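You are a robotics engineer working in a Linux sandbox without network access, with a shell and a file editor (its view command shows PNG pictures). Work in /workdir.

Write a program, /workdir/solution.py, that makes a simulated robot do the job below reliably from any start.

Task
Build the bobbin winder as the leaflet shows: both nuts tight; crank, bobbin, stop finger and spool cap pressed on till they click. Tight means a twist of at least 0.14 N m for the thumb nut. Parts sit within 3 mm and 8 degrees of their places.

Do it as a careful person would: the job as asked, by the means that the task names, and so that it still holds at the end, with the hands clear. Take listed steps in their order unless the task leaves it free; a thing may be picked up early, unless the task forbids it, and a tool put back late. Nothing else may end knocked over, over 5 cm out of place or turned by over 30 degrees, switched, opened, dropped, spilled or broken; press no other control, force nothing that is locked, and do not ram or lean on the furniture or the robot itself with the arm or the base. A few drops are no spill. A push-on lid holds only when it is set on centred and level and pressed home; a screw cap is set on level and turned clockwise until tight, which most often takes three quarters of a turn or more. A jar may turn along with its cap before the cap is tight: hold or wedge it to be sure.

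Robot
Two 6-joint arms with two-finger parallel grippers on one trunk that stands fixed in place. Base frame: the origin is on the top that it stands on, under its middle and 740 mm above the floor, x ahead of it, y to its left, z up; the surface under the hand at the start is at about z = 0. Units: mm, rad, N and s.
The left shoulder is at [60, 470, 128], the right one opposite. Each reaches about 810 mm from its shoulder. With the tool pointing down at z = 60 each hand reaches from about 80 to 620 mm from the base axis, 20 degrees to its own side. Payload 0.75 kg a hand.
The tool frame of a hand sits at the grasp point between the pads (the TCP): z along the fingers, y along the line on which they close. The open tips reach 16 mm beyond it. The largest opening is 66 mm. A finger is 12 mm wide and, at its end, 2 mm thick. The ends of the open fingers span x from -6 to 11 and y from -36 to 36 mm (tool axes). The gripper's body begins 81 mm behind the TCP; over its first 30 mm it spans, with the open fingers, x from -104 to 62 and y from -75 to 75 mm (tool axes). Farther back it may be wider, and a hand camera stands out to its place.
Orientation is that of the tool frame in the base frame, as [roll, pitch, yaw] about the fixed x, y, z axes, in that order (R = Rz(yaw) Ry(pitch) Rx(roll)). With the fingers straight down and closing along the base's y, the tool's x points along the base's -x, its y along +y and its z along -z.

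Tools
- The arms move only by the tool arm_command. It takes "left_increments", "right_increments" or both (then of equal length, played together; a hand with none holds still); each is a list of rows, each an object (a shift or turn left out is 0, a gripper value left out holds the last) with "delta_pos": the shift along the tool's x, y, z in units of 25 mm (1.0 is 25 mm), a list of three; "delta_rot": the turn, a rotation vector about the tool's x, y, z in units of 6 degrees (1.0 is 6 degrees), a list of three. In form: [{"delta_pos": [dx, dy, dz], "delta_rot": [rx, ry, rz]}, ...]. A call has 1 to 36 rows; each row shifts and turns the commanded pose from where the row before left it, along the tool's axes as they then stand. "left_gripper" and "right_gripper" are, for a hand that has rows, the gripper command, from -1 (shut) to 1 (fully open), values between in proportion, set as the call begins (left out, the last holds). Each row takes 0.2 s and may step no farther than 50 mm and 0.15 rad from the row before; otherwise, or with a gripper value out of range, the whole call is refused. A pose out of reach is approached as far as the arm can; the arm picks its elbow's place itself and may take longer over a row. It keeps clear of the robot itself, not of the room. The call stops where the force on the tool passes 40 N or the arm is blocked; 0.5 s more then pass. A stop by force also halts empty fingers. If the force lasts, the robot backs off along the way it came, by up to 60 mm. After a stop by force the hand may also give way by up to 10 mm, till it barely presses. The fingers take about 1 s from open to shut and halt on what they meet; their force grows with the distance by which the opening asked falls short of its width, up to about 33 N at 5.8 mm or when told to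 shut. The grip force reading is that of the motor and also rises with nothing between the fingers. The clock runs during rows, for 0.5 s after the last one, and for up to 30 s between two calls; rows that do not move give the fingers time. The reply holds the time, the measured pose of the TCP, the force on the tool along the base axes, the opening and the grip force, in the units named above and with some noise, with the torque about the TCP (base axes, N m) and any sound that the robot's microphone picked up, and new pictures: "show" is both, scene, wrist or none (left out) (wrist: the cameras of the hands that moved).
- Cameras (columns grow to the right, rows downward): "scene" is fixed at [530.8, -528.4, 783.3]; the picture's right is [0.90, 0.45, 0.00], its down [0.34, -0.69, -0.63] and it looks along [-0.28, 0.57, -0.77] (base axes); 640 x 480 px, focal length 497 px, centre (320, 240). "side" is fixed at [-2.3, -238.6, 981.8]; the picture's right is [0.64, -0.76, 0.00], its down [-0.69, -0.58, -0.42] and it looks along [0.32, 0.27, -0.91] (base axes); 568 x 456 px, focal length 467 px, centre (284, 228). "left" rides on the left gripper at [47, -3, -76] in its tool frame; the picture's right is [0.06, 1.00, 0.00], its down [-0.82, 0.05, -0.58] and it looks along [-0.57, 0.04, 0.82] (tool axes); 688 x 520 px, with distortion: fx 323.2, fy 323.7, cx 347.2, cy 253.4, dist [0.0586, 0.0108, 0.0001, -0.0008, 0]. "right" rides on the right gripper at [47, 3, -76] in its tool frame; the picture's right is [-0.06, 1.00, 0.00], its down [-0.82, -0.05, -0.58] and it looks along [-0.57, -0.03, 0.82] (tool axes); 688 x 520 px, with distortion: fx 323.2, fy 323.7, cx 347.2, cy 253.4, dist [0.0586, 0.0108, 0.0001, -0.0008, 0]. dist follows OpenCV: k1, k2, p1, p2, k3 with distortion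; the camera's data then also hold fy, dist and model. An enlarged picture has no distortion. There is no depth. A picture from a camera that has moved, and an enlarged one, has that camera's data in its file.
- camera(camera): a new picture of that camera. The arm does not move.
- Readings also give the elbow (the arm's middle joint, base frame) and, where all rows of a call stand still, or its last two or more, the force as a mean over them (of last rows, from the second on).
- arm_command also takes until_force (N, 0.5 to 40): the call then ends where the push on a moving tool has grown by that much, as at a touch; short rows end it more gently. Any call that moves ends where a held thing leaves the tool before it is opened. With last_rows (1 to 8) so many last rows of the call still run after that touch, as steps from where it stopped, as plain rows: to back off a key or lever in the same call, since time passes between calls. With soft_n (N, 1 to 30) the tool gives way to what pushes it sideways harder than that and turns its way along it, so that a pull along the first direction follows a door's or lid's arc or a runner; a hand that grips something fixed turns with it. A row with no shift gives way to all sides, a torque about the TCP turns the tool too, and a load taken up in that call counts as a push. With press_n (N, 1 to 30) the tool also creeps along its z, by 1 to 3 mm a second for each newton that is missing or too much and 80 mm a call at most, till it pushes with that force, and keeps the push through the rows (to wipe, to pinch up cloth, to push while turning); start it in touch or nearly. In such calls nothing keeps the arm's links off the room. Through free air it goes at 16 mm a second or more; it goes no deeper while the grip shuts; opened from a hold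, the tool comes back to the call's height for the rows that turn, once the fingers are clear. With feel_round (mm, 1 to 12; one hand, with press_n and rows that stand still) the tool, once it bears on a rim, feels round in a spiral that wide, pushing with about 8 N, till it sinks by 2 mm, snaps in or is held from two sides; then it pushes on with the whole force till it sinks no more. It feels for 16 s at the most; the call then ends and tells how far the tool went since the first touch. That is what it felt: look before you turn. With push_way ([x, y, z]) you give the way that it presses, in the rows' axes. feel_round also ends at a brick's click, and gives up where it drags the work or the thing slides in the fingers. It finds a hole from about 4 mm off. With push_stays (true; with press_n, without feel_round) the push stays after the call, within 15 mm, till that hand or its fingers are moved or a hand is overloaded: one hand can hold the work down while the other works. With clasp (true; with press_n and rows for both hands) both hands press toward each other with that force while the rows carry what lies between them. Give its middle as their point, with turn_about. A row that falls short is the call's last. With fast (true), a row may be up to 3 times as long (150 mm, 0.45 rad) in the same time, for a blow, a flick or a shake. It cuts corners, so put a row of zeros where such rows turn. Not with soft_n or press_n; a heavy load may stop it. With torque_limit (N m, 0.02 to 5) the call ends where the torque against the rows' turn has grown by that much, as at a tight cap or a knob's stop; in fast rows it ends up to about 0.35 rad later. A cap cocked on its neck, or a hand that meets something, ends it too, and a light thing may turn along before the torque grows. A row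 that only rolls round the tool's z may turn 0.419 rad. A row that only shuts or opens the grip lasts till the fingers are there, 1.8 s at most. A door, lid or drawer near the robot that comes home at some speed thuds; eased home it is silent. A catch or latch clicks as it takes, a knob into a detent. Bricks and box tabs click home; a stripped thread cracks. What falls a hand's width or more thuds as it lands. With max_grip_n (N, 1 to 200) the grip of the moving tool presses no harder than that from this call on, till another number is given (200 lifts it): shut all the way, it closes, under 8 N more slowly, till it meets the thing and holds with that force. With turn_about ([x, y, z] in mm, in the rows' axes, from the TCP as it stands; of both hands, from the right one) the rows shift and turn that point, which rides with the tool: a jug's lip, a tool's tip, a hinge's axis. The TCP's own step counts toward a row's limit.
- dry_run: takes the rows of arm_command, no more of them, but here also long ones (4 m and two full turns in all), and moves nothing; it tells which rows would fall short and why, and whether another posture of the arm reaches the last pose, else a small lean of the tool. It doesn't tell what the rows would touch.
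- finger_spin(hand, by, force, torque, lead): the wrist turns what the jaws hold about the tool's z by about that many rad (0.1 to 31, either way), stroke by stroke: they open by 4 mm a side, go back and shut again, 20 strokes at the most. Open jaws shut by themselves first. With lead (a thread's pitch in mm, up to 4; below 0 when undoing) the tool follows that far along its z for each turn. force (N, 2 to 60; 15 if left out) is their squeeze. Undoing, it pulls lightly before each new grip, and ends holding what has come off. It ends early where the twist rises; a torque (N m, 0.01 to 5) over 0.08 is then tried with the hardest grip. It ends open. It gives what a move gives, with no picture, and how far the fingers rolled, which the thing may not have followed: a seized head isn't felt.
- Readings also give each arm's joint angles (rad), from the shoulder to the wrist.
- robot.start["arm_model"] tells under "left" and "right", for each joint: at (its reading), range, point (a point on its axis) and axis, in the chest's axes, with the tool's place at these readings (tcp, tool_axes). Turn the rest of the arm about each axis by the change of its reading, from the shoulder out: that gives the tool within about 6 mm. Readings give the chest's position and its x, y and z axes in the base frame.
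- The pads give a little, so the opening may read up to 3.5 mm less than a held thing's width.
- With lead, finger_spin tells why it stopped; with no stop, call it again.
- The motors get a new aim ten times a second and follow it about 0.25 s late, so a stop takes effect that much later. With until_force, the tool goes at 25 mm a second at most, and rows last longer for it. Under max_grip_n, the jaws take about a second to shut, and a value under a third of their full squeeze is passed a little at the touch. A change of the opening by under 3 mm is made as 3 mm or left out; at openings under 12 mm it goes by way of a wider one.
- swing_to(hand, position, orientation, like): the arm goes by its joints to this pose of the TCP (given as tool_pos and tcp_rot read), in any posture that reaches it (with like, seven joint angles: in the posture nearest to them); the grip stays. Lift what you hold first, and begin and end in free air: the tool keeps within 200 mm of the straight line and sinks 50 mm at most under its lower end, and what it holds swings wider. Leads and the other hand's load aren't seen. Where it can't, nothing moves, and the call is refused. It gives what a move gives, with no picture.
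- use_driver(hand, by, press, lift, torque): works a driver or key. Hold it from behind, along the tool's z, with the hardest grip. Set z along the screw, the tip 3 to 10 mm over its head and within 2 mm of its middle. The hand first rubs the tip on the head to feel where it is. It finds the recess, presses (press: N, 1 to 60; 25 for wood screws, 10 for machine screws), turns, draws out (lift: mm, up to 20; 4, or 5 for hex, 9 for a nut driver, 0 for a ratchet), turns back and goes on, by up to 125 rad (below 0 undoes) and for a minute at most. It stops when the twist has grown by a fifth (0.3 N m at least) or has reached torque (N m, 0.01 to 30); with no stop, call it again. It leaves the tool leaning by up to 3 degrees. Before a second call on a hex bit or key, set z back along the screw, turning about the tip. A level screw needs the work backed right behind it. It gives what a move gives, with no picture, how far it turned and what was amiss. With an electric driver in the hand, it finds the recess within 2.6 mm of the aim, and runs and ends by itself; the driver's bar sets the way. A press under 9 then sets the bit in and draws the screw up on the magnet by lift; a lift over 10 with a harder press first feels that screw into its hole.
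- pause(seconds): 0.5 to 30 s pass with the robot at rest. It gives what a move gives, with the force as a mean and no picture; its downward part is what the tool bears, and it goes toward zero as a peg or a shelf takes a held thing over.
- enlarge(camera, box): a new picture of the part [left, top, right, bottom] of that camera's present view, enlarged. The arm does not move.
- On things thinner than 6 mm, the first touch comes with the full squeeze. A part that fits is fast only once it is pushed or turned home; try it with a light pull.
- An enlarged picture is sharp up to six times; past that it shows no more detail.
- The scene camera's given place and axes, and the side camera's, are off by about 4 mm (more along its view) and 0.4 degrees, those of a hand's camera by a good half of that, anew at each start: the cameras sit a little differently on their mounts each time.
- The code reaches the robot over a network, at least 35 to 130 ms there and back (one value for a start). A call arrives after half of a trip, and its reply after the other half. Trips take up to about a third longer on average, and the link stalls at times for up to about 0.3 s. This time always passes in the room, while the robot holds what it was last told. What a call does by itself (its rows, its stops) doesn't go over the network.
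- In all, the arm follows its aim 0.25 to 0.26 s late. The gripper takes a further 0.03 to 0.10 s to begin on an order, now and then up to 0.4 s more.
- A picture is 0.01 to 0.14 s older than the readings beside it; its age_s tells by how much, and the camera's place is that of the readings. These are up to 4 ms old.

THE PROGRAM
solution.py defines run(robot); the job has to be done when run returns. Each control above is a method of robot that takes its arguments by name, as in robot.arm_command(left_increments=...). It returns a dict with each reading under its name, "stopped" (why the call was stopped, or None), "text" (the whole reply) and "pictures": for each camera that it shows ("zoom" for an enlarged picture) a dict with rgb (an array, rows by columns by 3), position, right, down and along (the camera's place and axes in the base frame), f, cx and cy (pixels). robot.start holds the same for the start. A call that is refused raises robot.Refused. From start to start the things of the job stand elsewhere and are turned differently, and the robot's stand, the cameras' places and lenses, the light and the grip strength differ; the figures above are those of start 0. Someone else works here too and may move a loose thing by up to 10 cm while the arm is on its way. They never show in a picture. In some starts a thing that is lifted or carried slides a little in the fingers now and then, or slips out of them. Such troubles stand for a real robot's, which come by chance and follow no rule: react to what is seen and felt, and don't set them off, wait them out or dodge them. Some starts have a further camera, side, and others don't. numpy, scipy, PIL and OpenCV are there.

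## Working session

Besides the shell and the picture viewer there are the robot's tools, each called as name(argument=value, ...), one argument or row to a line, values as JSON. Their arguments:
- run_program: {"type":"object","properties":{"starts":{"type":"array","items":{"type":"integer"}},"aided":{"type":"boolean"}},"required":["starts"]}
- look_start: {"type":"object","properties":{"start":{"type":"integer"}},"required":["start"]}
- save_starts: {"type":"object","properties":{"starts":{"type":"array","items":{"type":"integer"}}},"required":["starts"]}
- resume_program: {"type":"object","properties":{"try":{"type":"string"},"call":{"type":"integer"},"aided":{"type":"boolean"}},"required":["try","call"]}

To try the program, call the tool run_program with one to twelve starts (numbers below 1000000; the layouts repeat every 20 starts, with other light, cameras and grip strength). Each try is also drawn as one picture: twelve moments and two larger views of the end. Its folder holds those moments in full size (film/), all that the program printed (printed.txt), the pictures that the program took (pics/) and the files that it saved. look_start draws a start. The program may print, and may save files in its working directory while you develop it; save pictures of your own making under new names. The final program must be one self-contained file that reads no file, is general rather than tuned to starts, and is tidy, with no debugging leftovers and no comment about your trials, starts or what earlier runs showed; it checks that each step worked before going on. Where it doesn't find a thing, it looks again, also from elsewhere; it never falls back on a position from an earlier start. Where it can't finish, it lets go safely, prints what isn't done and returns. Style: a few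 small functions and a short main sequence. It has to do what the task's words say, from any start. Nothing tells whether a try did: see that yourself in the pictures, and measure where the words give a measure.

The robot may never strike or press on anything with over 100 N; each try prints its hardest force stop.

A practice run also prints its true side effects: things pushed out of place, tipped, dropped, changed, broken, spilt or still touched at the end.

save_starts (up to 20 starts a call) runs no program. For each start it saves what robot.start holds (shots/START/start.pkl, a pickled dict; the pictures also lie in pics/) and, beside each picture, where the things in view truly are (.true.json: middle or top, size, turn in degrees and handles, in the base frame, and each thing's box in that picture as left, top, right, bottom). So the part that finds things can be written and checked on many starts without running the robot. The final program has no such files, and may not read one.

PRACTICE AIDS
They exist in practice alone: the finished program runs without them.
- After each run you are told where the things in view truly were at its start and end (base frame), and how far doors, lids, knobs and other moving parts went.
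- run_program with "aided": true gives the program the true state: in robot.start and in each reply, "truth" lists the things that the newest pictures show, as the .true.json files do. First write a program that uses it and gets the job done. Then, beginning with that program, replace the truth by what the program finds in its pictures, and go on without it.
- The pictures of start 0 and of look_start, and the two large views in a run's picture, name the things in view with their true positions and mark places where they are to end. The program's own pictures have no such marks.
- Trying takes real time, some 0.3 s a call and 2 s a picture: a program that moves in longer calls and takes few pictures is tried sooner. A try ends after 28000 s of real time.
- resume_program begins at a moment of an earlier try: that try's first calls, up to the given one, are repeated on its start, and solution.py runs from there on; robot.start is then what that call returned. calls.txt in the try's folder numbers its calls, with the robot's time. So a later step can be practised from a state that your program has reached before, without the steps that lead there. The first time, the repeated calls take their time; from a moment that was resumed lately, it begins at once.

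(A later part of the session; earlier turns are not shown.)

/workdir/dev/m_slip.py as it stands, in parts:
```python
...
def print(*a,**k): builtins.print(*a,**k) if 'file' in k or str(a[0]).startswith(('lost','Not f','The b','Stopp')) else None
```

run_program(
  starts=[248,249,250,251,252,253,254,255,256,257],
)

```text
start 248: the program ran to its end; ended at 1732 s after 1196 calls; force stops 0; side effects: none; picture: runs/080_start248/film.png
truly, at the start (base frame, mm): drive wheel middle [53.0, -250.0, 24.0], turned -92.0 degrees; idler hub middle [-11.0, 125.0, 7.0], turned 114.0 degrees; rubber tyre middle [123.0, 199.0, 5.0], turned -122.0 degrees; spindle middle [165.0, -240.0, 23.0], turned 83.0 degrees; bridge plate middle [273.0, -24.0, 16.0], turned -90.0 degrees; spool pin middle [220.0, 139.0, 49.0], turned -78.0 degrees; felt pad middle [198.0, 241.0, 20.0], turned -78.0 degrees; thread spool middle [314.0, 106.0, 26.0], turned 155.0 degrees; thread guide middle [209.0, 190.0, 32.0], turned -78.0 degrees; thumb nut middle [284.0, -337.0, 7.0], turned 31.0 degrees; thumb nut middle [170.0, -411.0, 7.0], turned 6.0 degrees; crank middle [396.0, -403.0, 8.0], turned 165.0 degrees; bobbin middle [92.0, 315.0, 6.0], turned -126.0 degrees; stop finger middle [324.0, -217.0, 6.0], turned 155.0 degrees; spool cap middle [338.0, -3.0, 6.0], turned -117.0 degrees; leaflet middle [477.0, -64.0, 133.0], turned -89.0 degrees
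truly, at the end (base frame, mm): drive wheel middle [104.0, -121.0, 42.0], turned -106.0 degrees; idler hub middle [104.0, -78.0, 25.0], turned 171.0 degrees; rubber tyre middle [104.0, -78.0, 26.0], turned -144.0 degrees; spindle middle [103.0, -52.0, 41.0], turned 111.0 degrees; bridge plate middle [104.0, -96.0, 38.0], turned -89.0 degrees; spool pin middle [135.0, 20.0, 57.0], turned -95.0 degrees; felt pad middle [135.0, 19.0, 32.0], turned 61.0 degrees; thread spool middle [135.0, 19.0, 60.0], turned 142.0 degrees; thread guide middle [149.0, -14.0, 40.0], turned -89.0 degrees; thumb nut middle [103.0, -24.0, 48.0], turned 80.0 degrees; thumb nut middle [105.0, -166.0, 48.0], turned 51.0 degrees; crank middle [104.0, -137.0, 73.0], turned -89.0 degrees; bobbin middle [103.0, -52.0, 56.0], turned -139.0 degrees; stop finger middle [131.0, -52.0, 56.0], turned -88.0 degrees; spool cap middle [135.0, 20.0, 93.0], turned -100.0 degrees; pin rest middle [209.0, 188.0, 13.0], turned -78.0 degrees
The bobbin winder is built.

start 249: the program ran to its end; ended at 1619 s after 1077 calls; force stops 0; side effects: none; picture: runs/080_start249/film.png
truly, at the start (base frame, mm): drive wheel middle [101.0, -336.0, 24.0], turned -53.0 degrees; idler hub middle [432.0, 132.0, 7.0], turned -94.0 degrees; rubber tyre middle [177.0, 369.0, 5.0], turned -59.0 degrees; spindle middle [309.0, 69.0, 23.0], turned 159.0 degrees; bridge plate middle [365.0, -48.0, 16.0], turned -57.0 degrees; spool pin middle [357.0, 147.0, 49.0], turned -62.0 degrees; felt pad middle [309.0, 239.0, 20.0], turned -62.0 degrees; thread spool middle [229.0, 114.0, 26.0], turned -166.0 degrees; thread guide middle [333.0, 193.0, 32.0], turned -62.0 degrees; thumb nut middle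 [436.0, -274.0, 7.0], turned -139.0 degrees; thumb nut middle [282.0, -377.0, 7.0], turned 125.0 degrees; crank middle [361.0, -232.0, 8.0], turned -173.0 degrees; bobbin middle [420.0, 72.0, 6.0], turned 105.0 degrees; stop finger middle [45.0, -149.0, 6.0], turned -45.0 degrees; spool cap middle [180.0, -304.0, 6.0], turned -15.0 degrees; pin rest middle [333.0, 193.0, 13.0], turned -62.0 degrees
truly, at the end (base frame, mm): drive wheel middle [205.0, -117.0, 42.0], turned -53.0 degrees; idler hub middle [204.0, -74.0, 25.0], turned 17.0 degrees; rubber tyre middle [205.0, -74.0, 26.0], turned -101.0 degrees; spindle middle [204.0, -48.0, 41.0], turned 147.0 degrees; bridge plate middle [205.0, -90.0, 38.0], turned -89.0 degrees; spool pin middle [236.0, 24.0, 57.0], turned -96.0 degrees; felt pad middle [236.0, 24.0, 32.0], turned -106.0 degrees; thread spool middle [236.0, 23.0, 60.0], turned 178.0 degrees; thread guide middle [250.0, -9.0, 40.0], turned -89.0 degrees; thumb nut middle [204.0, -20.0, 48.0], turned -141.0 degrees; thumb nut middle [205.0, -162.0, 48.0], turned 149.0 degrees; crank middle [205.0, -132.0, 73.0], turned -89.0 degrees; bobbin middle [204.0, -48.0, 56.0], turned 75.0 degrees; stop finger middle [232.0, -48.0, 56.0], turned -89.0 degrees; spool cap middle [236.0, 24.0, 93.0], turned -106.0 degrees; pin rest middle [335.0, 191.0, 13.0], turned -63.0 degrees
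spool cap: the spool cap is not where it was
The bobbin winder is built.

start 250: the program ran to its end; ended at 1569 s after 1052 calls; force stops 0; side effects: none; picture: runs/080_start250/film.png
truly, at the start (base frame, mm): drive wheel middle [138.0, -222.0, 24.0], turned 34.0 degrees; idler hub middle [253.0, 251.0, 7.0], turned 134.0 degrees; rubber tyre middle [352.0, 408.0, 5.0], turned 61.0 degrees; spindle middle [332.0, 333.0, 23.0], turned -73.0 degrees; bridge plate middle [393.0, 38.0, 16.0], turned -120.0 degrees; spool pin middle [423.0, 237.0, 49.0], turned -80.0 degrees; felt pad middle [405.0, 339.0, 20.0], turned -80.0 degrees; thread spool middle [103.0, 247.0, 26.0], turned -2.0 degrees; thread guide middle [414.0, 288.0, 32.0], turned -80.0 degrees; thumb nut middle [273.0, -317.0, 7.0], turned -127.0 degrees; thumb nut middle [293.0, -208.0, 7.0], turned 41.0 degrees; crank middle [363.0, -310.0, 8.0], turned 177.0 degrees; bobbin middle [184.0, 231.0, 6.0], turned 57.0 degrees; stop finger middle [143.0, -123.0, 6.0], turned 105.0 degrees; spool cap middle [387.0, -85.0, 6.0], turned 35.0 degrees; pin rest middle [414.0, 288.0, 13.0], turned -80.0 degrees
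truly, at the end (base frame, mm): drive wheel middle [252.0, -21.0, 42.0], turned 19.0 degrees; idler hub middle [253.0, 22.0, 25.0], turned 88.0 degrees; rubber tyre middle [253.0, 22.0, 26.0], turned -13.0 degrees; spindle middle [253.0, 47.0, 41.0], turned -120.0 degrees; bridge plate middle [253.0, 4.0, 38.0], turned -91.0 degrees; spool pin middle [287.0, 118.0, 57.0], turned -103.0 degrees; felt pad middle [287.0, 118.0, 32.0], turned -150.0 degrees; thread spool middle [287.0, 117.0, 60.0], turned 12.0 degrees; thread guide middle [300.0, 85.0, 40.0], turned -91.0 degrees; thumb nut middle [251.0, -66.0, 48.0], turned -122.0 degrees; thumb nut middle [254.0, 76.0, 48.0], turned 70.0 degrees; crank middle [252.0, -37.0, 73.0], turned -90.0 degrees; bobbin middle [253.0, 47.0, 56.0], turned 41.0 degrees; stop finger middle [281.0, 47.0, 56.0], turned -90.0 degrees; spool cap middle [287.0, 118.0, 93.0], turned 34.0 degrees; pin rest middle [416.0, 286.0, 13.0], turned -80.0 degrees
The bobbin winder is built.

start 251: the program ran to its end; ended at 1615 s after 1095 calls; force stops 0; side effects: none; picture: runs/080_start251/film.png
truly, at the start (base frame, mm): drive wheel middle [90.0, -244.0, 24.0], turned -91.0 degrees; idler hub middle [290.0, 375.0, 7.0], turned -45.0 degrees; rubber tyre middle [121.0, 211.0, 5.0], turned -144.0 degrees; spindle middle [200.0, 403.0, 23.0], turned -134.0 degrees; bridge plate middle [324.0, 68.0, 16.0], turned -101.0 degrees; spool pin middle [411.0, 137.0, 49.0], turned -92.0 degrees; felt pad middle [415.0, 240.0, 20.0], turned -92.0 degrees; thread spool middle [290.0, 255.0, 26.0], turned 37.0 degrees; thread guide middle [413.0, 188.0, 32.0], turned -92.0 degrees; thumb nut middle [267.0, -144.0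, 7.0], turned -52.0 degrees; thumb nut middle [312.0, -328.0, 7.0], turned 73.0 degrees; crank middle [403.0, -162.0, 8.0], turned -131.0 degrees; bobbin middle [123.0, 340.0, 6.0], turned 27.0 degrees; stop finger middle [256.0, -200.0, 6.0], turned -84.0 degrees; spool cap middle [170.0, -156.0, 6.0], turned 10.0 degrees; winder base middle [220.0, 30.0, 29.0], turned -90.0 degrees
truly, at the end (base frame, mm): drive wheel middle [204.0, -15.0, 42.0], turned -104.0 degrees; rubber tyre middle [204.0, 28.0, 26.0], turned -153.0 degrees; bridge plate middle [204.0, 11.0, 38.0], turned -90.0 degrees; spool pin middle [236.0, 125.0, 57.0], turned -104.0 degrees; felt pad middle [236.0, 125.0, 32.0], turned -137.0 degrees; thread spool middle [236.0, 125.0, 60.0], turned 18.0 degrees; thread guide middle [250.0, 92.0, 40.0], turned -90.0 degrees; thumb nut middle [204.0, 82.0, 48.0], turned -62.0 degrees; thumb nut middle [204.0, -60.0, 48.0], turned 106.0 degrees; crank middle [204.0, -30.0, 73.0], turned -89.0 degrees; bobbin middle [204.0, 54.0, 56.0], turned 42.0 degrees; stop finger middle [231.0, 54.0, 56.0], turned -88.0 degrees; spool cap middle [236.0, 125.0, 93.0], turned 27.0 degrees; pin rest middle [413.0, 188.0, 13.0], turned -93.0 degrees; thread cone middle [600.0, 525.0, 57.0], turned -20.0 degrees; bridge rest middle [323.0, 69.0, 6.0], turned -102.0 degrees
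The bobbin winder is built.

start 252: the program ran to its end; ended at 1579 s after 1082 calls; force stops 0; side effects: none; picture: runs/080_start252/film.png
truly, at the start (base frame, mm): drive wheel middle [41.0, -242.0, 24.0], turned -60.0 degrees; idler hub middle [439.0, 54.0, 7.0], turned -14.0 degrees; rubber tyre middle [412.0, 265.0, 5.0], turned -6.0 degrees; spindle middle [247.0, 230.0, 23.0], turned 58.0 degrees; bridge plate middle [414.0, -123.0, 16.0], turned -101.0 degrees; spool pin middle [362.0, 80.0, 49.0], turned -91.0 degrees; felt pad middle [365.0, 184.0, 20.0], turned -91.0 degrees; thread spool middle [170.0, 89.0, 26.0], turned -176.0 degrees; thread guide middle [364.0, 132.0, 32.0], turned -91.0 degrees; thumb nut middle [356.0, -19.0, 7.0], turned 172.0 degrees; thumb nut middle [215.0, -484.0, 7.0], turned 103.0 degrees; crank middle [248.0, -251.0, 8.0], turned -4.0 degrees; bobbin middle [217.0, 99.0, 6.0], turned 3.0 degrees; stop finger middle [331.0, -246.0, 6.0], turned -77.0 degrees; spool cap middle [269.0, -386.0, 6.0], turned 112.0 degrees; pin rest middle [364.0, 132.0, 13.0], turned -91.0 degrees
truly, at the end (base frame, mm): drive wheel middle [246.0, -126.0, 42.0], turned -88.0 degrees; idler hub middle [245.0, -83.0, 25.0], turned -27.0 degrees; rubber tyre middle [245.0, -83.0, 26.0], turned 108.0 degrees; spindle middle [245.0, -57.0, 41.0], turned 29.0 degrees; bridge plate middle [245.0, -99.0, 38.0], turned -89.0 degrees; spool pin middle [276.0, 15.0, 57.0], turned -110.0 degrees; felt pad middle [276.0, 14.0, 32.0], turned -119.0 degrees; thread spool middle [276.0, 15.0, 60.0], turned -162.0 degrees; thread guide middle [290.0, -18.0, 40.0], turned -89.0 degrees; thumb nut middle [244.0, -29.0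, 48.0], turned 179.0 degrees; thumb nut middle [247.0, -171.0, 48.0], turned 152.0 degrees; crank middle [247.0, -142.0, 73.0], turned -88.0 degrees; bobbin middle [245.0, -57.0, 56.0], turned -59.0 degrees; stop finger middle [272.0, -57.0, 56.0], turned -86.0 degrees; spool cap middle [276.0, 15.0, 93.0], turned 167.0 degrees; pin rest middle [364.0, 126.0, 13.0], turned -92.0 degrees
The bobbin winder is built.

start 253: the program ran to its end; ended at 1788 s after 1186 calls; force stops 0; side effects: none; picture: runs/080_start253/film.png
truly, at the start (base frame, mm): drive wheel middle [83.0, -249.0, 24.0], turned 139.0 degrees; idler hub middle [445.0, -35.0, 7.0], turned -82.0 degrees; rubber tyre middle [239.0, 315.0, 5.0], turned 20.0 degrees; spindle middle [242.0, 137.0, 23.0], turned -131.0 degrees; bridge plate middle [335.0, 23.0, 16.0], turned -112.0 degrees; spool pin middle [357.0, 173.0, 49.0], turned -88.0 degrees; felt pad middle [354.0, 277.0, 20.0], turned -88.0 degrees; thread spool middle [420.0, 306.0, 26.0], turned -165.0 degrees; thread guide middle [355.0, 225.0, 32.0], turned -88.0 degrees; thumb nut middle [317.0, -201.0, 7.0], turned -108.0 degrees; thumb nut middle [355.0, -289.0, 7.0], turned -175.0 degrees; crank middle [475.0, -297.0, 8.0], turned 18.0 degrees; bobbin middle [277.0, 230.0, 6.0], turned 36.0 degrees; stop finger middle [166.0, -205.0, 6.0], turned 98.0 degrees; spool cap middle [376.0, -113.0, 6.0], turned -83.0 degrees; bridge rest middle [335.0, 24.0, 6.0], turned -112.0 degrees
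truly, at the end (base frame, mm): drive wheel middle [199.0, -76.0, 42.0], turned 129.0 degrees; idler hub middle [198.0, -33.0, 25.0], turned 27.0 degrees; rubber tyre middle [198.0, -33.0, 26.0], turned -25.0 degrees; spindle middle [198.0, -7.0, 41.0], turned -143.0 degrees; bridge plate middle [199.0, -50.0, 38.0], turned -89.0 degrees; spool pin middle [228.0, 64.0, 57.0], turned -129.0 degrees; felt pad middle [228.0, 64.0, 32.0], turned -149.0 degrees; thread spool middle [228.0, 64.0, 60.0], turned 152.0 degrees; thread guide middle [243.0, 31.0, 40.0], turned -89.0 degrees; thumb nut middle [197.0, 21.0, 48.0], turned -104.0 degrees; thumb nut middle [200.0, -121.0, 48.0], turned -142.0 degrees; crank middle [200.0, -92.0, 73.0], turned -88.0 degrees; bobbin middle [198.0, -7.0, 56.0], turned 3.0 degrees; stop finger middle [225.0, -7.0, 56.0], turned -90.0 degrees; spool cap middle [228.0, 64.0, 93.0], turned -51.0 degrees; pin rest middle [356.0, 223.0, 13.0], turned -88.0 degrees
thumb nut: the thumb nut has swung in the fingers
The bobbin winder is built.

start 254: the program ran to its end; ended at 1808 s after 1176 calls; force stops 0; side effects: none; picture: runs/080_start254/film.png
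truly, at the start (base frame, mm): drive wheel middle [266.0, -149.0, 24.0], turned 174.0 degrees; idler hub middle [193.0, 212.0, 7.0], turned 165.0 degrees; rubber tyre middle [39.0, 161.0, 5.0], turned 73.0 degrees; spindle middle [369.0, -37.0, 23.0], turned 39.0 degrees; bridge plate middle [286.0, 32.0, 16.0], turned -97.0 degrees; spool pin middle [306.0, 171.0, 49.0], turned -97.0 degrees; felt pad middle [319.0, 275.0, 20.0], turned -97.0 degrees; thread spool middle [164.0, 349.0, 26.0], turned -69.0 degrees; thread guide middle [312.0, 223.0, 32.0], turned -97.0 degrees; thumb nut middle [364.0, -231.0, 7.0], turned -52.0 degrees; thumb nut middle [268.0, -224.0, 7.0], turned 38.0 degrees; crank middle [-28.0, -252.0, 8.0], turned 136.0 degrees; bobbin middle [352.0, 96.0, 6.0], turned -38.0 degrees; stop finger middle [94.0, -4.0, 6.0], turned 4.0 degrees; spool cap middle [120.0, -294.0, 6.0], turned 34.0 degrees; leaflet middle [508.0, 49.0, 133.0], turned -91.0 degrees
truly, at the end (base frame, mm): drive wheel middle [152.0, -31.0, 42.0], turned -168.0 degrees; idler hub middle [150.0, 12.0, 25.0], turned 139.0 degrees; rubber tyre middle [150.0, 11.0, 26.0], turned 76.0 degrees; spindle middle [149.0, 37.0, 41.0], turned 58.0 degrees; bridge plate middle [151.0, -5.0, 38.0], turned -88.0 degrees; spool pin middle [178.0, 110.0, 57.0], turned -117.0 degrees; felt pad middle [178.0, 110.0, 32.0], turned -139.0 degrees; thread spool middle [178.0, 109.0, 60.0], turned -95.0 degrees; thread guide middle [193.0, 77.0, 40.0], turned -88.0 degrees; thumb nut middle [148.0, 65.0, 48.0], turned 134.0 degrees; thumb nut middle [154.0, -76.0, 48.0], turned 45.0 degrees; crank middle [153.0, -47.0, 73.0], turned -87.0 degrees; bobbin middle [149.0, 37.0, 56.0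], turned -65.0 degrees; stop finger middle [177.0, 38.0, 56.0], turned -84.0 degrees; spool cap middle [178.0, 110.0, 93.0], turned -114.0 degrees; pin rest middle [312.0, 222.0, 13.0], turned -98.0 degrees
The bobbin winder is built.

start 255: the program ran to its end; ended at 1934 s after 1220 calls; force stops 0; side effects: none; picture: runs/080_start255/film.png
truly, at the start (base frame, mm): drive wheel middle [216.0, -232.0, 24.0], turned -31.0 degrees; idler hub middle [508.0, 213.0, 7.0], turned 180.0 degrees; rubber tyre middle [425.0, 348.0, 5.0], turned -21.0 degrees; spindle middle [216.0, 182.0, 23.0], turned 152.0 degrees; bridge plate middle [323.0, -40.0, 16.0], turned -87.0 degrees; spool pin middle [423.0, 158.0, 49.0], turned -88.0 degrees; felt pad middle [420.0, 262.0, 20.0], turned -88.0 degrees; thread spool middle [-3.0, 105.0, 26.0], turned -172.0 degrees; thread guide middle [422.0, 210.0, 32.0], turned -88.0 degrees; thumb nut middle [128.0, -115.0, 7.0], turned 58.0 degrees; thumb nut middle [89.0, -314.0, 7.0], turned -37.0 degrees; crank middle [292.0, -342.0, 8.0], turned -68.0 degrees; bobbin middle [336.0, 92.0, 6.0], turned 126.0 degrees; stop finger middle [140.0, -221.0, 6.0], turned 35.0 degrees; spool cap middle [395.0, -227.0, 6.0], turned 157.0 degrees; bridge rest middle [323.0, -39.0, 6.0], turned -87.0 degrees
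truly, at the end (base frame, mm): drive wheel middle [196.0, -81.0, 42.0], turned -16.0 degrees; idler hub middle [195.0, -37.0, 25.0], turned -162.0 degrees; rubber tyre middle [195.0, -37.0, 26.0], turned -96.0 degrees; spindle middle [195.0, -12.0, 41.0], turned 140.0 degrees; bridge plate middle [195.0, -54.0, 38.0], turned -89.0 degrees; spool pin middle [225.0, 60.0, 57.0], turned -104.0 degrees; felt pad middle [225.0, 60.0, 32.0], turned 17.0 degrees; thread spool middle [225.0, 60.0, 60.0], turned 174.0 degrees; thread guide middle [240.0, 27.0, 40.0], turned -88.0 degrees; thumb nut middle [194.0, 16.0, 48.0], turned 18.0 degrees; thumb nut middle [197.0, -126.0, 48.0], turned -59.0 degrees; crank middle [196.0, -96.0, 73.0], turned -89.0 degrees; bobbin middle [195.0, -12.0, 56.0], turned 113.0 degrees; stop finger middle [222.0, -11.0, 56.0], turned -88.0 degrees; spool cap middle [225.0, 60.0, 93.0], turned -150.0 degrees; pin rest middle [422.0, 209.0, 13.0], turned -88.0 degrees
spool pin: the spool pin has swung in the fingers
The bobbin winder is built.

start 256: the program ran to its end; ended at 1713 s after 1149 calls; force stops 0; side effects: none; picture: runs/080_start256/film.png
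truly, at the start (base frame, mm): drive wheel middle [287.0, -237.0, 24.0], turned 40.0 degrees; idler hub middle [54.0, 111.0, 7.0], turned -66.0 degrees; rubber tyre middle [195.0, 537.0, 5.0], turned 62.0 degrees; spindle middle [407.0, 308.0, 23.0], turned 87.0 degrees; bridge plate middle [343.0, 43.0, 16.0], turned -116.0 degrees; spool pin middle [306.0, 260.0, 49.0], turned -105.0 degrees; felt pad middle [334.0, 360.0, 20.0], turned -105.0 degrees; thread spool middle [210.0, 246.0, 26.0], turned -77.0 degrees; thread guide middle [320.0, 310.0, 32.0], turned -105.0 degrees; thumb nut middle [441.0, -180.0, 7.0], turned -65.0 degrees; thumb nut middle [213.0, -212.0, 7.0], turned 54.0 degrees; crank middle [440.0, -12.0, 8.0], turned 53.0 degrees; bobbin middle [429.0, 206.0, 6.0], turned -137.0 degrees; stop finger middle [183.0, -141.0, 6.0], turned 38.0 degrees; spool cap middle [394.0, -110.0, 6.0], turned -108.0 degrees; pin rest middle [320.0, 310.0, 13.0], turned -105.0 degrees
truly, at the end (base frame, mm): drive wheel middle [205.0, 35.0, 42.0], turned 114.0 degrees; idler hub middle [204.0, 78.0, 25.0], turned -52.0 degrees; rubber tyre middle [204.0, 79.0, 26.0], turned -44.0 degrees; spindle middle [204.0, 104.0, 41.0], turned 40.0 degrees; bridge plate middle [205.0, 61.0, 38.0], turned -90.0 degrees; spool pin middle [235.0, 176.0, 57.0], turned -117.0 degrees; felt pad middle [236.0, 175.0, 32.0], turned 16.0 degrees; thread spool middle [236.0, 175.0, 60.0], turned -76.0 degrees; thread guide middle [250.0, 143.0, 40.0], turned -90.0 degrees; thumb nut middle [204.0, 132.0, 48.0], turned -34.0 degrees; thumb nut middle [205.0, -10.0, 48.0], turned 40.0 degrees; crank middle [205.0, 20.0, 73.0], turned -90.0 degrees; bobbin middle [204.0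, 104.0, 56.0], turned -165.0 degrees; stop finger middle [232.0, 104.0, 56.0], turned -87.0 degrees; spool cap middle [235.0, 176.0, 93.0], turned -64.0 degrees; pin rest middle [322.0, 309.0, 13.0], turned -106.0 degrees
drive wheel: the drive wheel is not where it was
The bobbin winder is built.

start 257: the program ran to its end; ended at 1664 s after 1070 calls; force stops 0; side effects: none; picture: runs/080_start257/film.png
truly, at the start (base frame, mm): drive wheel middle [250.0, -286.0, 24.0], turned 59.0 degrees; idler hub middle [433.0, 114.0, 7.0], turned 17.0 degrees; rubber tyre middle [209.0, 312.0, 5.0], turned -79.0 degrees; spindle middle [81.0, 259.0, 23.0], turned 59.0 degrees; bridge plate middle [324.0, 66.0, 16.0], turned -80.0 degrees; spool pin middle [338.0, 198.0, 49.0], turned -91.0 degrees; felt pad middle [341.0, 302.0, 20.0], turned -91.0 degrees; thread spool middle [165.0, 249.0, 26.0], turned -14.0 degrees; thread guide middle [340.0, 250.0, 32.0], turned -91.0 degrees; thumb nut middle [284.0, -217.0, 7.0], turned -43.0 degrees; thumb nut middle [328.0, -141.0, 7.0], turned -67.0 degrees; crank middle [410.0, -10.0, 8.0], turned 132.0 degrees; bobbin middle [426.0, 271.0, 6.0], turned 7.0 degrees; stop finger middle [77.0, 11.0, 6.0], turned -61.0 degrees; spool cap middle [434.0, -134.0, 6.0], turned -43.0 degrees; pin rest middle [340.0, 250.0, 13.0], turned -91.0 degrees
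truly, at the end (base frame, mm): drive wheel middle [200.0, 24.0, 42.0], turned 87.0 degrees; idler hub middle [201.0, 67.0, 25.0], turned -10.0 degrees; rubber tyre middle [202.0, 67.0, 26.0], turned -123.0 degrees; spindle middle [202.0, 92.0, 41.0], turned 73.0 degrees; bridge plate middle [201.0, 49.0, 38.0], turned -92.0 degrees; spool pin middle [236.0, 163.0, 57.0], turned -108.0 degrees; felt pad middle [235.0, 162.0, 32.0], turned -152.0 degrees; thread spool middle [235.0, 162.0, 60.0], turned -16.0 degrees; thread guide middle [248.0, 129.0, 40.0], turned -91.0 degrees; thumb nut middle [199.0, -21.0, 48.0], turned -23.0 degrees; thumb nut middle [203.0, 121.0, 48.0], turned -74.0 degrees; crank middle [200.0, 8.0, 73.0], turned -92.0 degrees; bobbin middle [202.0, 92.0, 56.0], turned -25.0 degrees; stop finger middle [229.0, 92.0, 56.0], turned -93.0 degrees; spool cap middle [236.0, 163.0, 93.0], turned 2.0 degrees; pin rest middle [340.0, 250.0, 13.0], turned -91.0 degrees
The bobbin winder is built.
```

```bash
cd /workdir && md5sum solution.py dev/solution_080.bak && wc -l solution.py && grep -n "log(\|rec(\|#dev\|open(\|truth\|pickle\|imwrite" solution.py; python3 -c "import ast;ast.parse(open('solution.py').read());print('parses')"; ls runs | tail -12; ls runs/080_start251
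```

```text
df568b1210faf93e8cb4d8de668679d1  solution.py
df568b1210faf93e8cb4d8de668679d1  dev/solution_080.bak
2054 solution.py
1319:    shade = cv2.GaussianBlur(np.log(view.rgb + 25), (0, 0), 1.2)
1335:    r, g, b = np.moveaxis(np.log(tints(view) + 0.03), -1, 0)
1659:    blue = (np.log(blue / green) * view.sees(points)).mean(1)
parses
079_start23
079_start24
080_start248
080_start249
080_start250
080_start251
080_start252
080_start253
080_start254
080_start255
080_start256
080_start257
calls.txt
film
film.png
pics
printed.txt
solution.py
```

```bash
cd /workdir && for d in runs/080_start*; do echo "== $d"; tail -n 6 $d/printed.txt; done; grep -n -i "start [0-9]\|trial\|earlier run\|practice\|debug" solution.py
```

```text
== runs/080_start248
The bobbin winder is built.
== runs/080_start249
spool cap: the spool cap is not where it was
The bobbin winder is built.
== runs/080_start250
The bobbin winder is built.
== runs/080_start251
The bobbin winder is built.
== runs/080_start252
The bobbin winder is built.
== runs/080_start253
thumb nut: the thumb nut has swung in the fingers
The bobbin winder is built.
== runs/080_start254
The bobbin winder is built.
== runs/080_start255
spool pin: the spool pin has swung in the fingers
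The bobbin winder is built.
== runs/080_start256
drive wheel: the drive wheel is not where it was
The bobbin winder is built.
== runs/080_start257
The bobbin winder is built.
```

View /workdir/runs/080_start251/film.png

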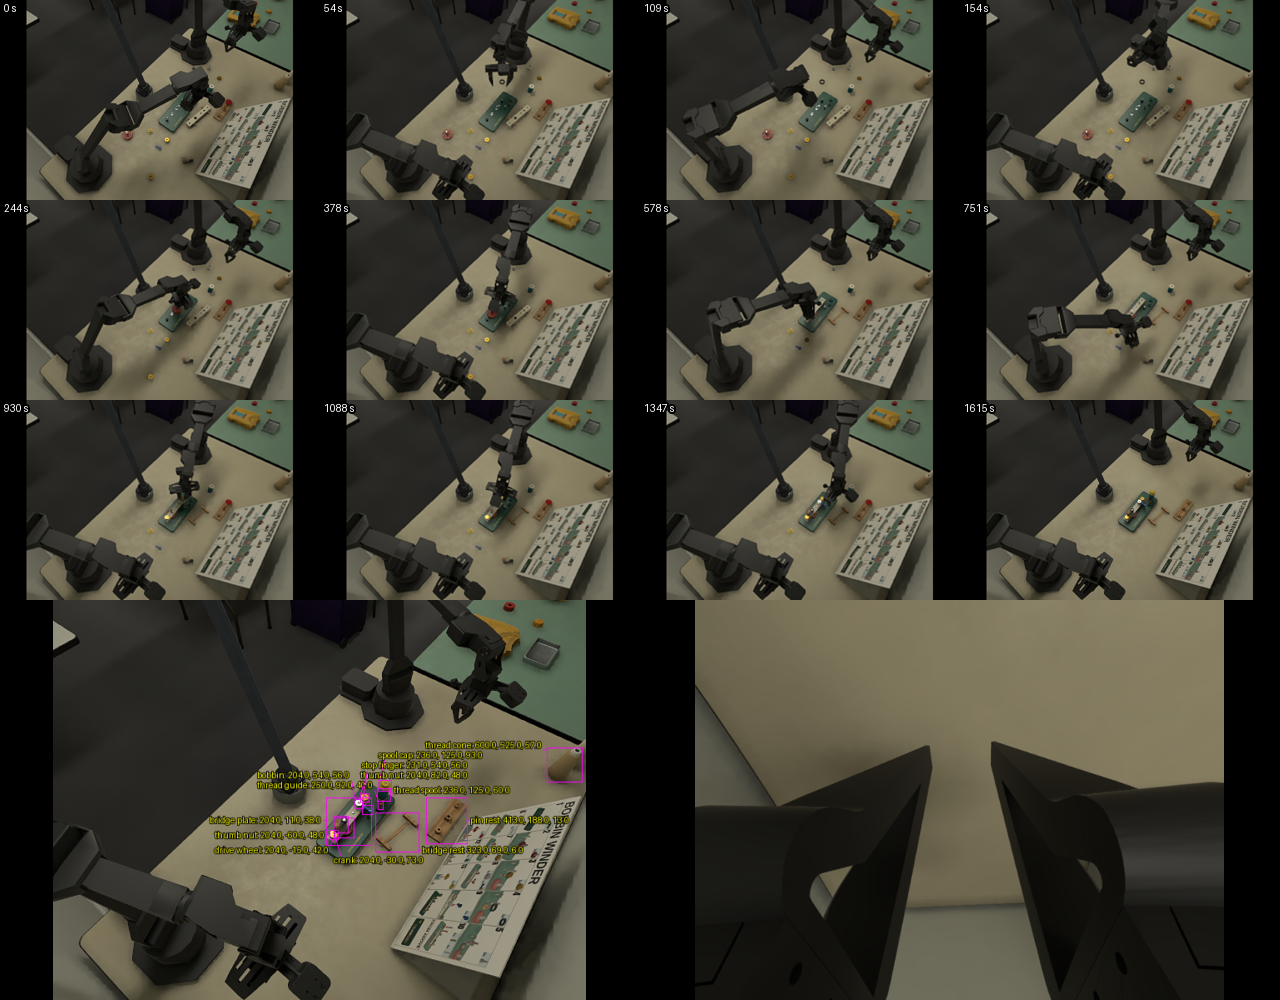

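```bash
cd /workdir && md5sum runs/080_start*/solution.py | awk '{print $1}' | sort | uniq -c; ls runs/080_start251/film; grep -n -i "tight\|twist" solution.py | head -40
```

```text
     10 df568b1210faf93e8cb4d8de668679d1
00_0s.png
01_54s.png
02_109s.png
03_154s.png
04_244s.png
05_378s.png
06_578s.png
07_751s.png
08_930s.png
09_1088s.png
10_1347s.png
11_1615s.png
363:TIGHT = 0.18, 0.22  # N m: a nut has to take the first twist twice, or the second once
629:        self.twist = reply[f"{self.side}_ft_torque"][2]
1842:def tighten(arm):
1843:    """Turns slowly on till the pads slip, and gives the twist that it reached."""
1844:    twists = []
1847:        twists.append(arm.twist)
1849:    return sorted(twists)[-2]
1862:    """Runs a nut down by strokes of the wrist and tightens it. Tells whether it is on its stud."""
1877:            twist = tighten(arm)
1878:            proofs += sum(twist > level for level in TIGHT)
1879:            stalls *= twist > 0.13
1886:    raise Failure(f"the {part.name} did not get tight")
```

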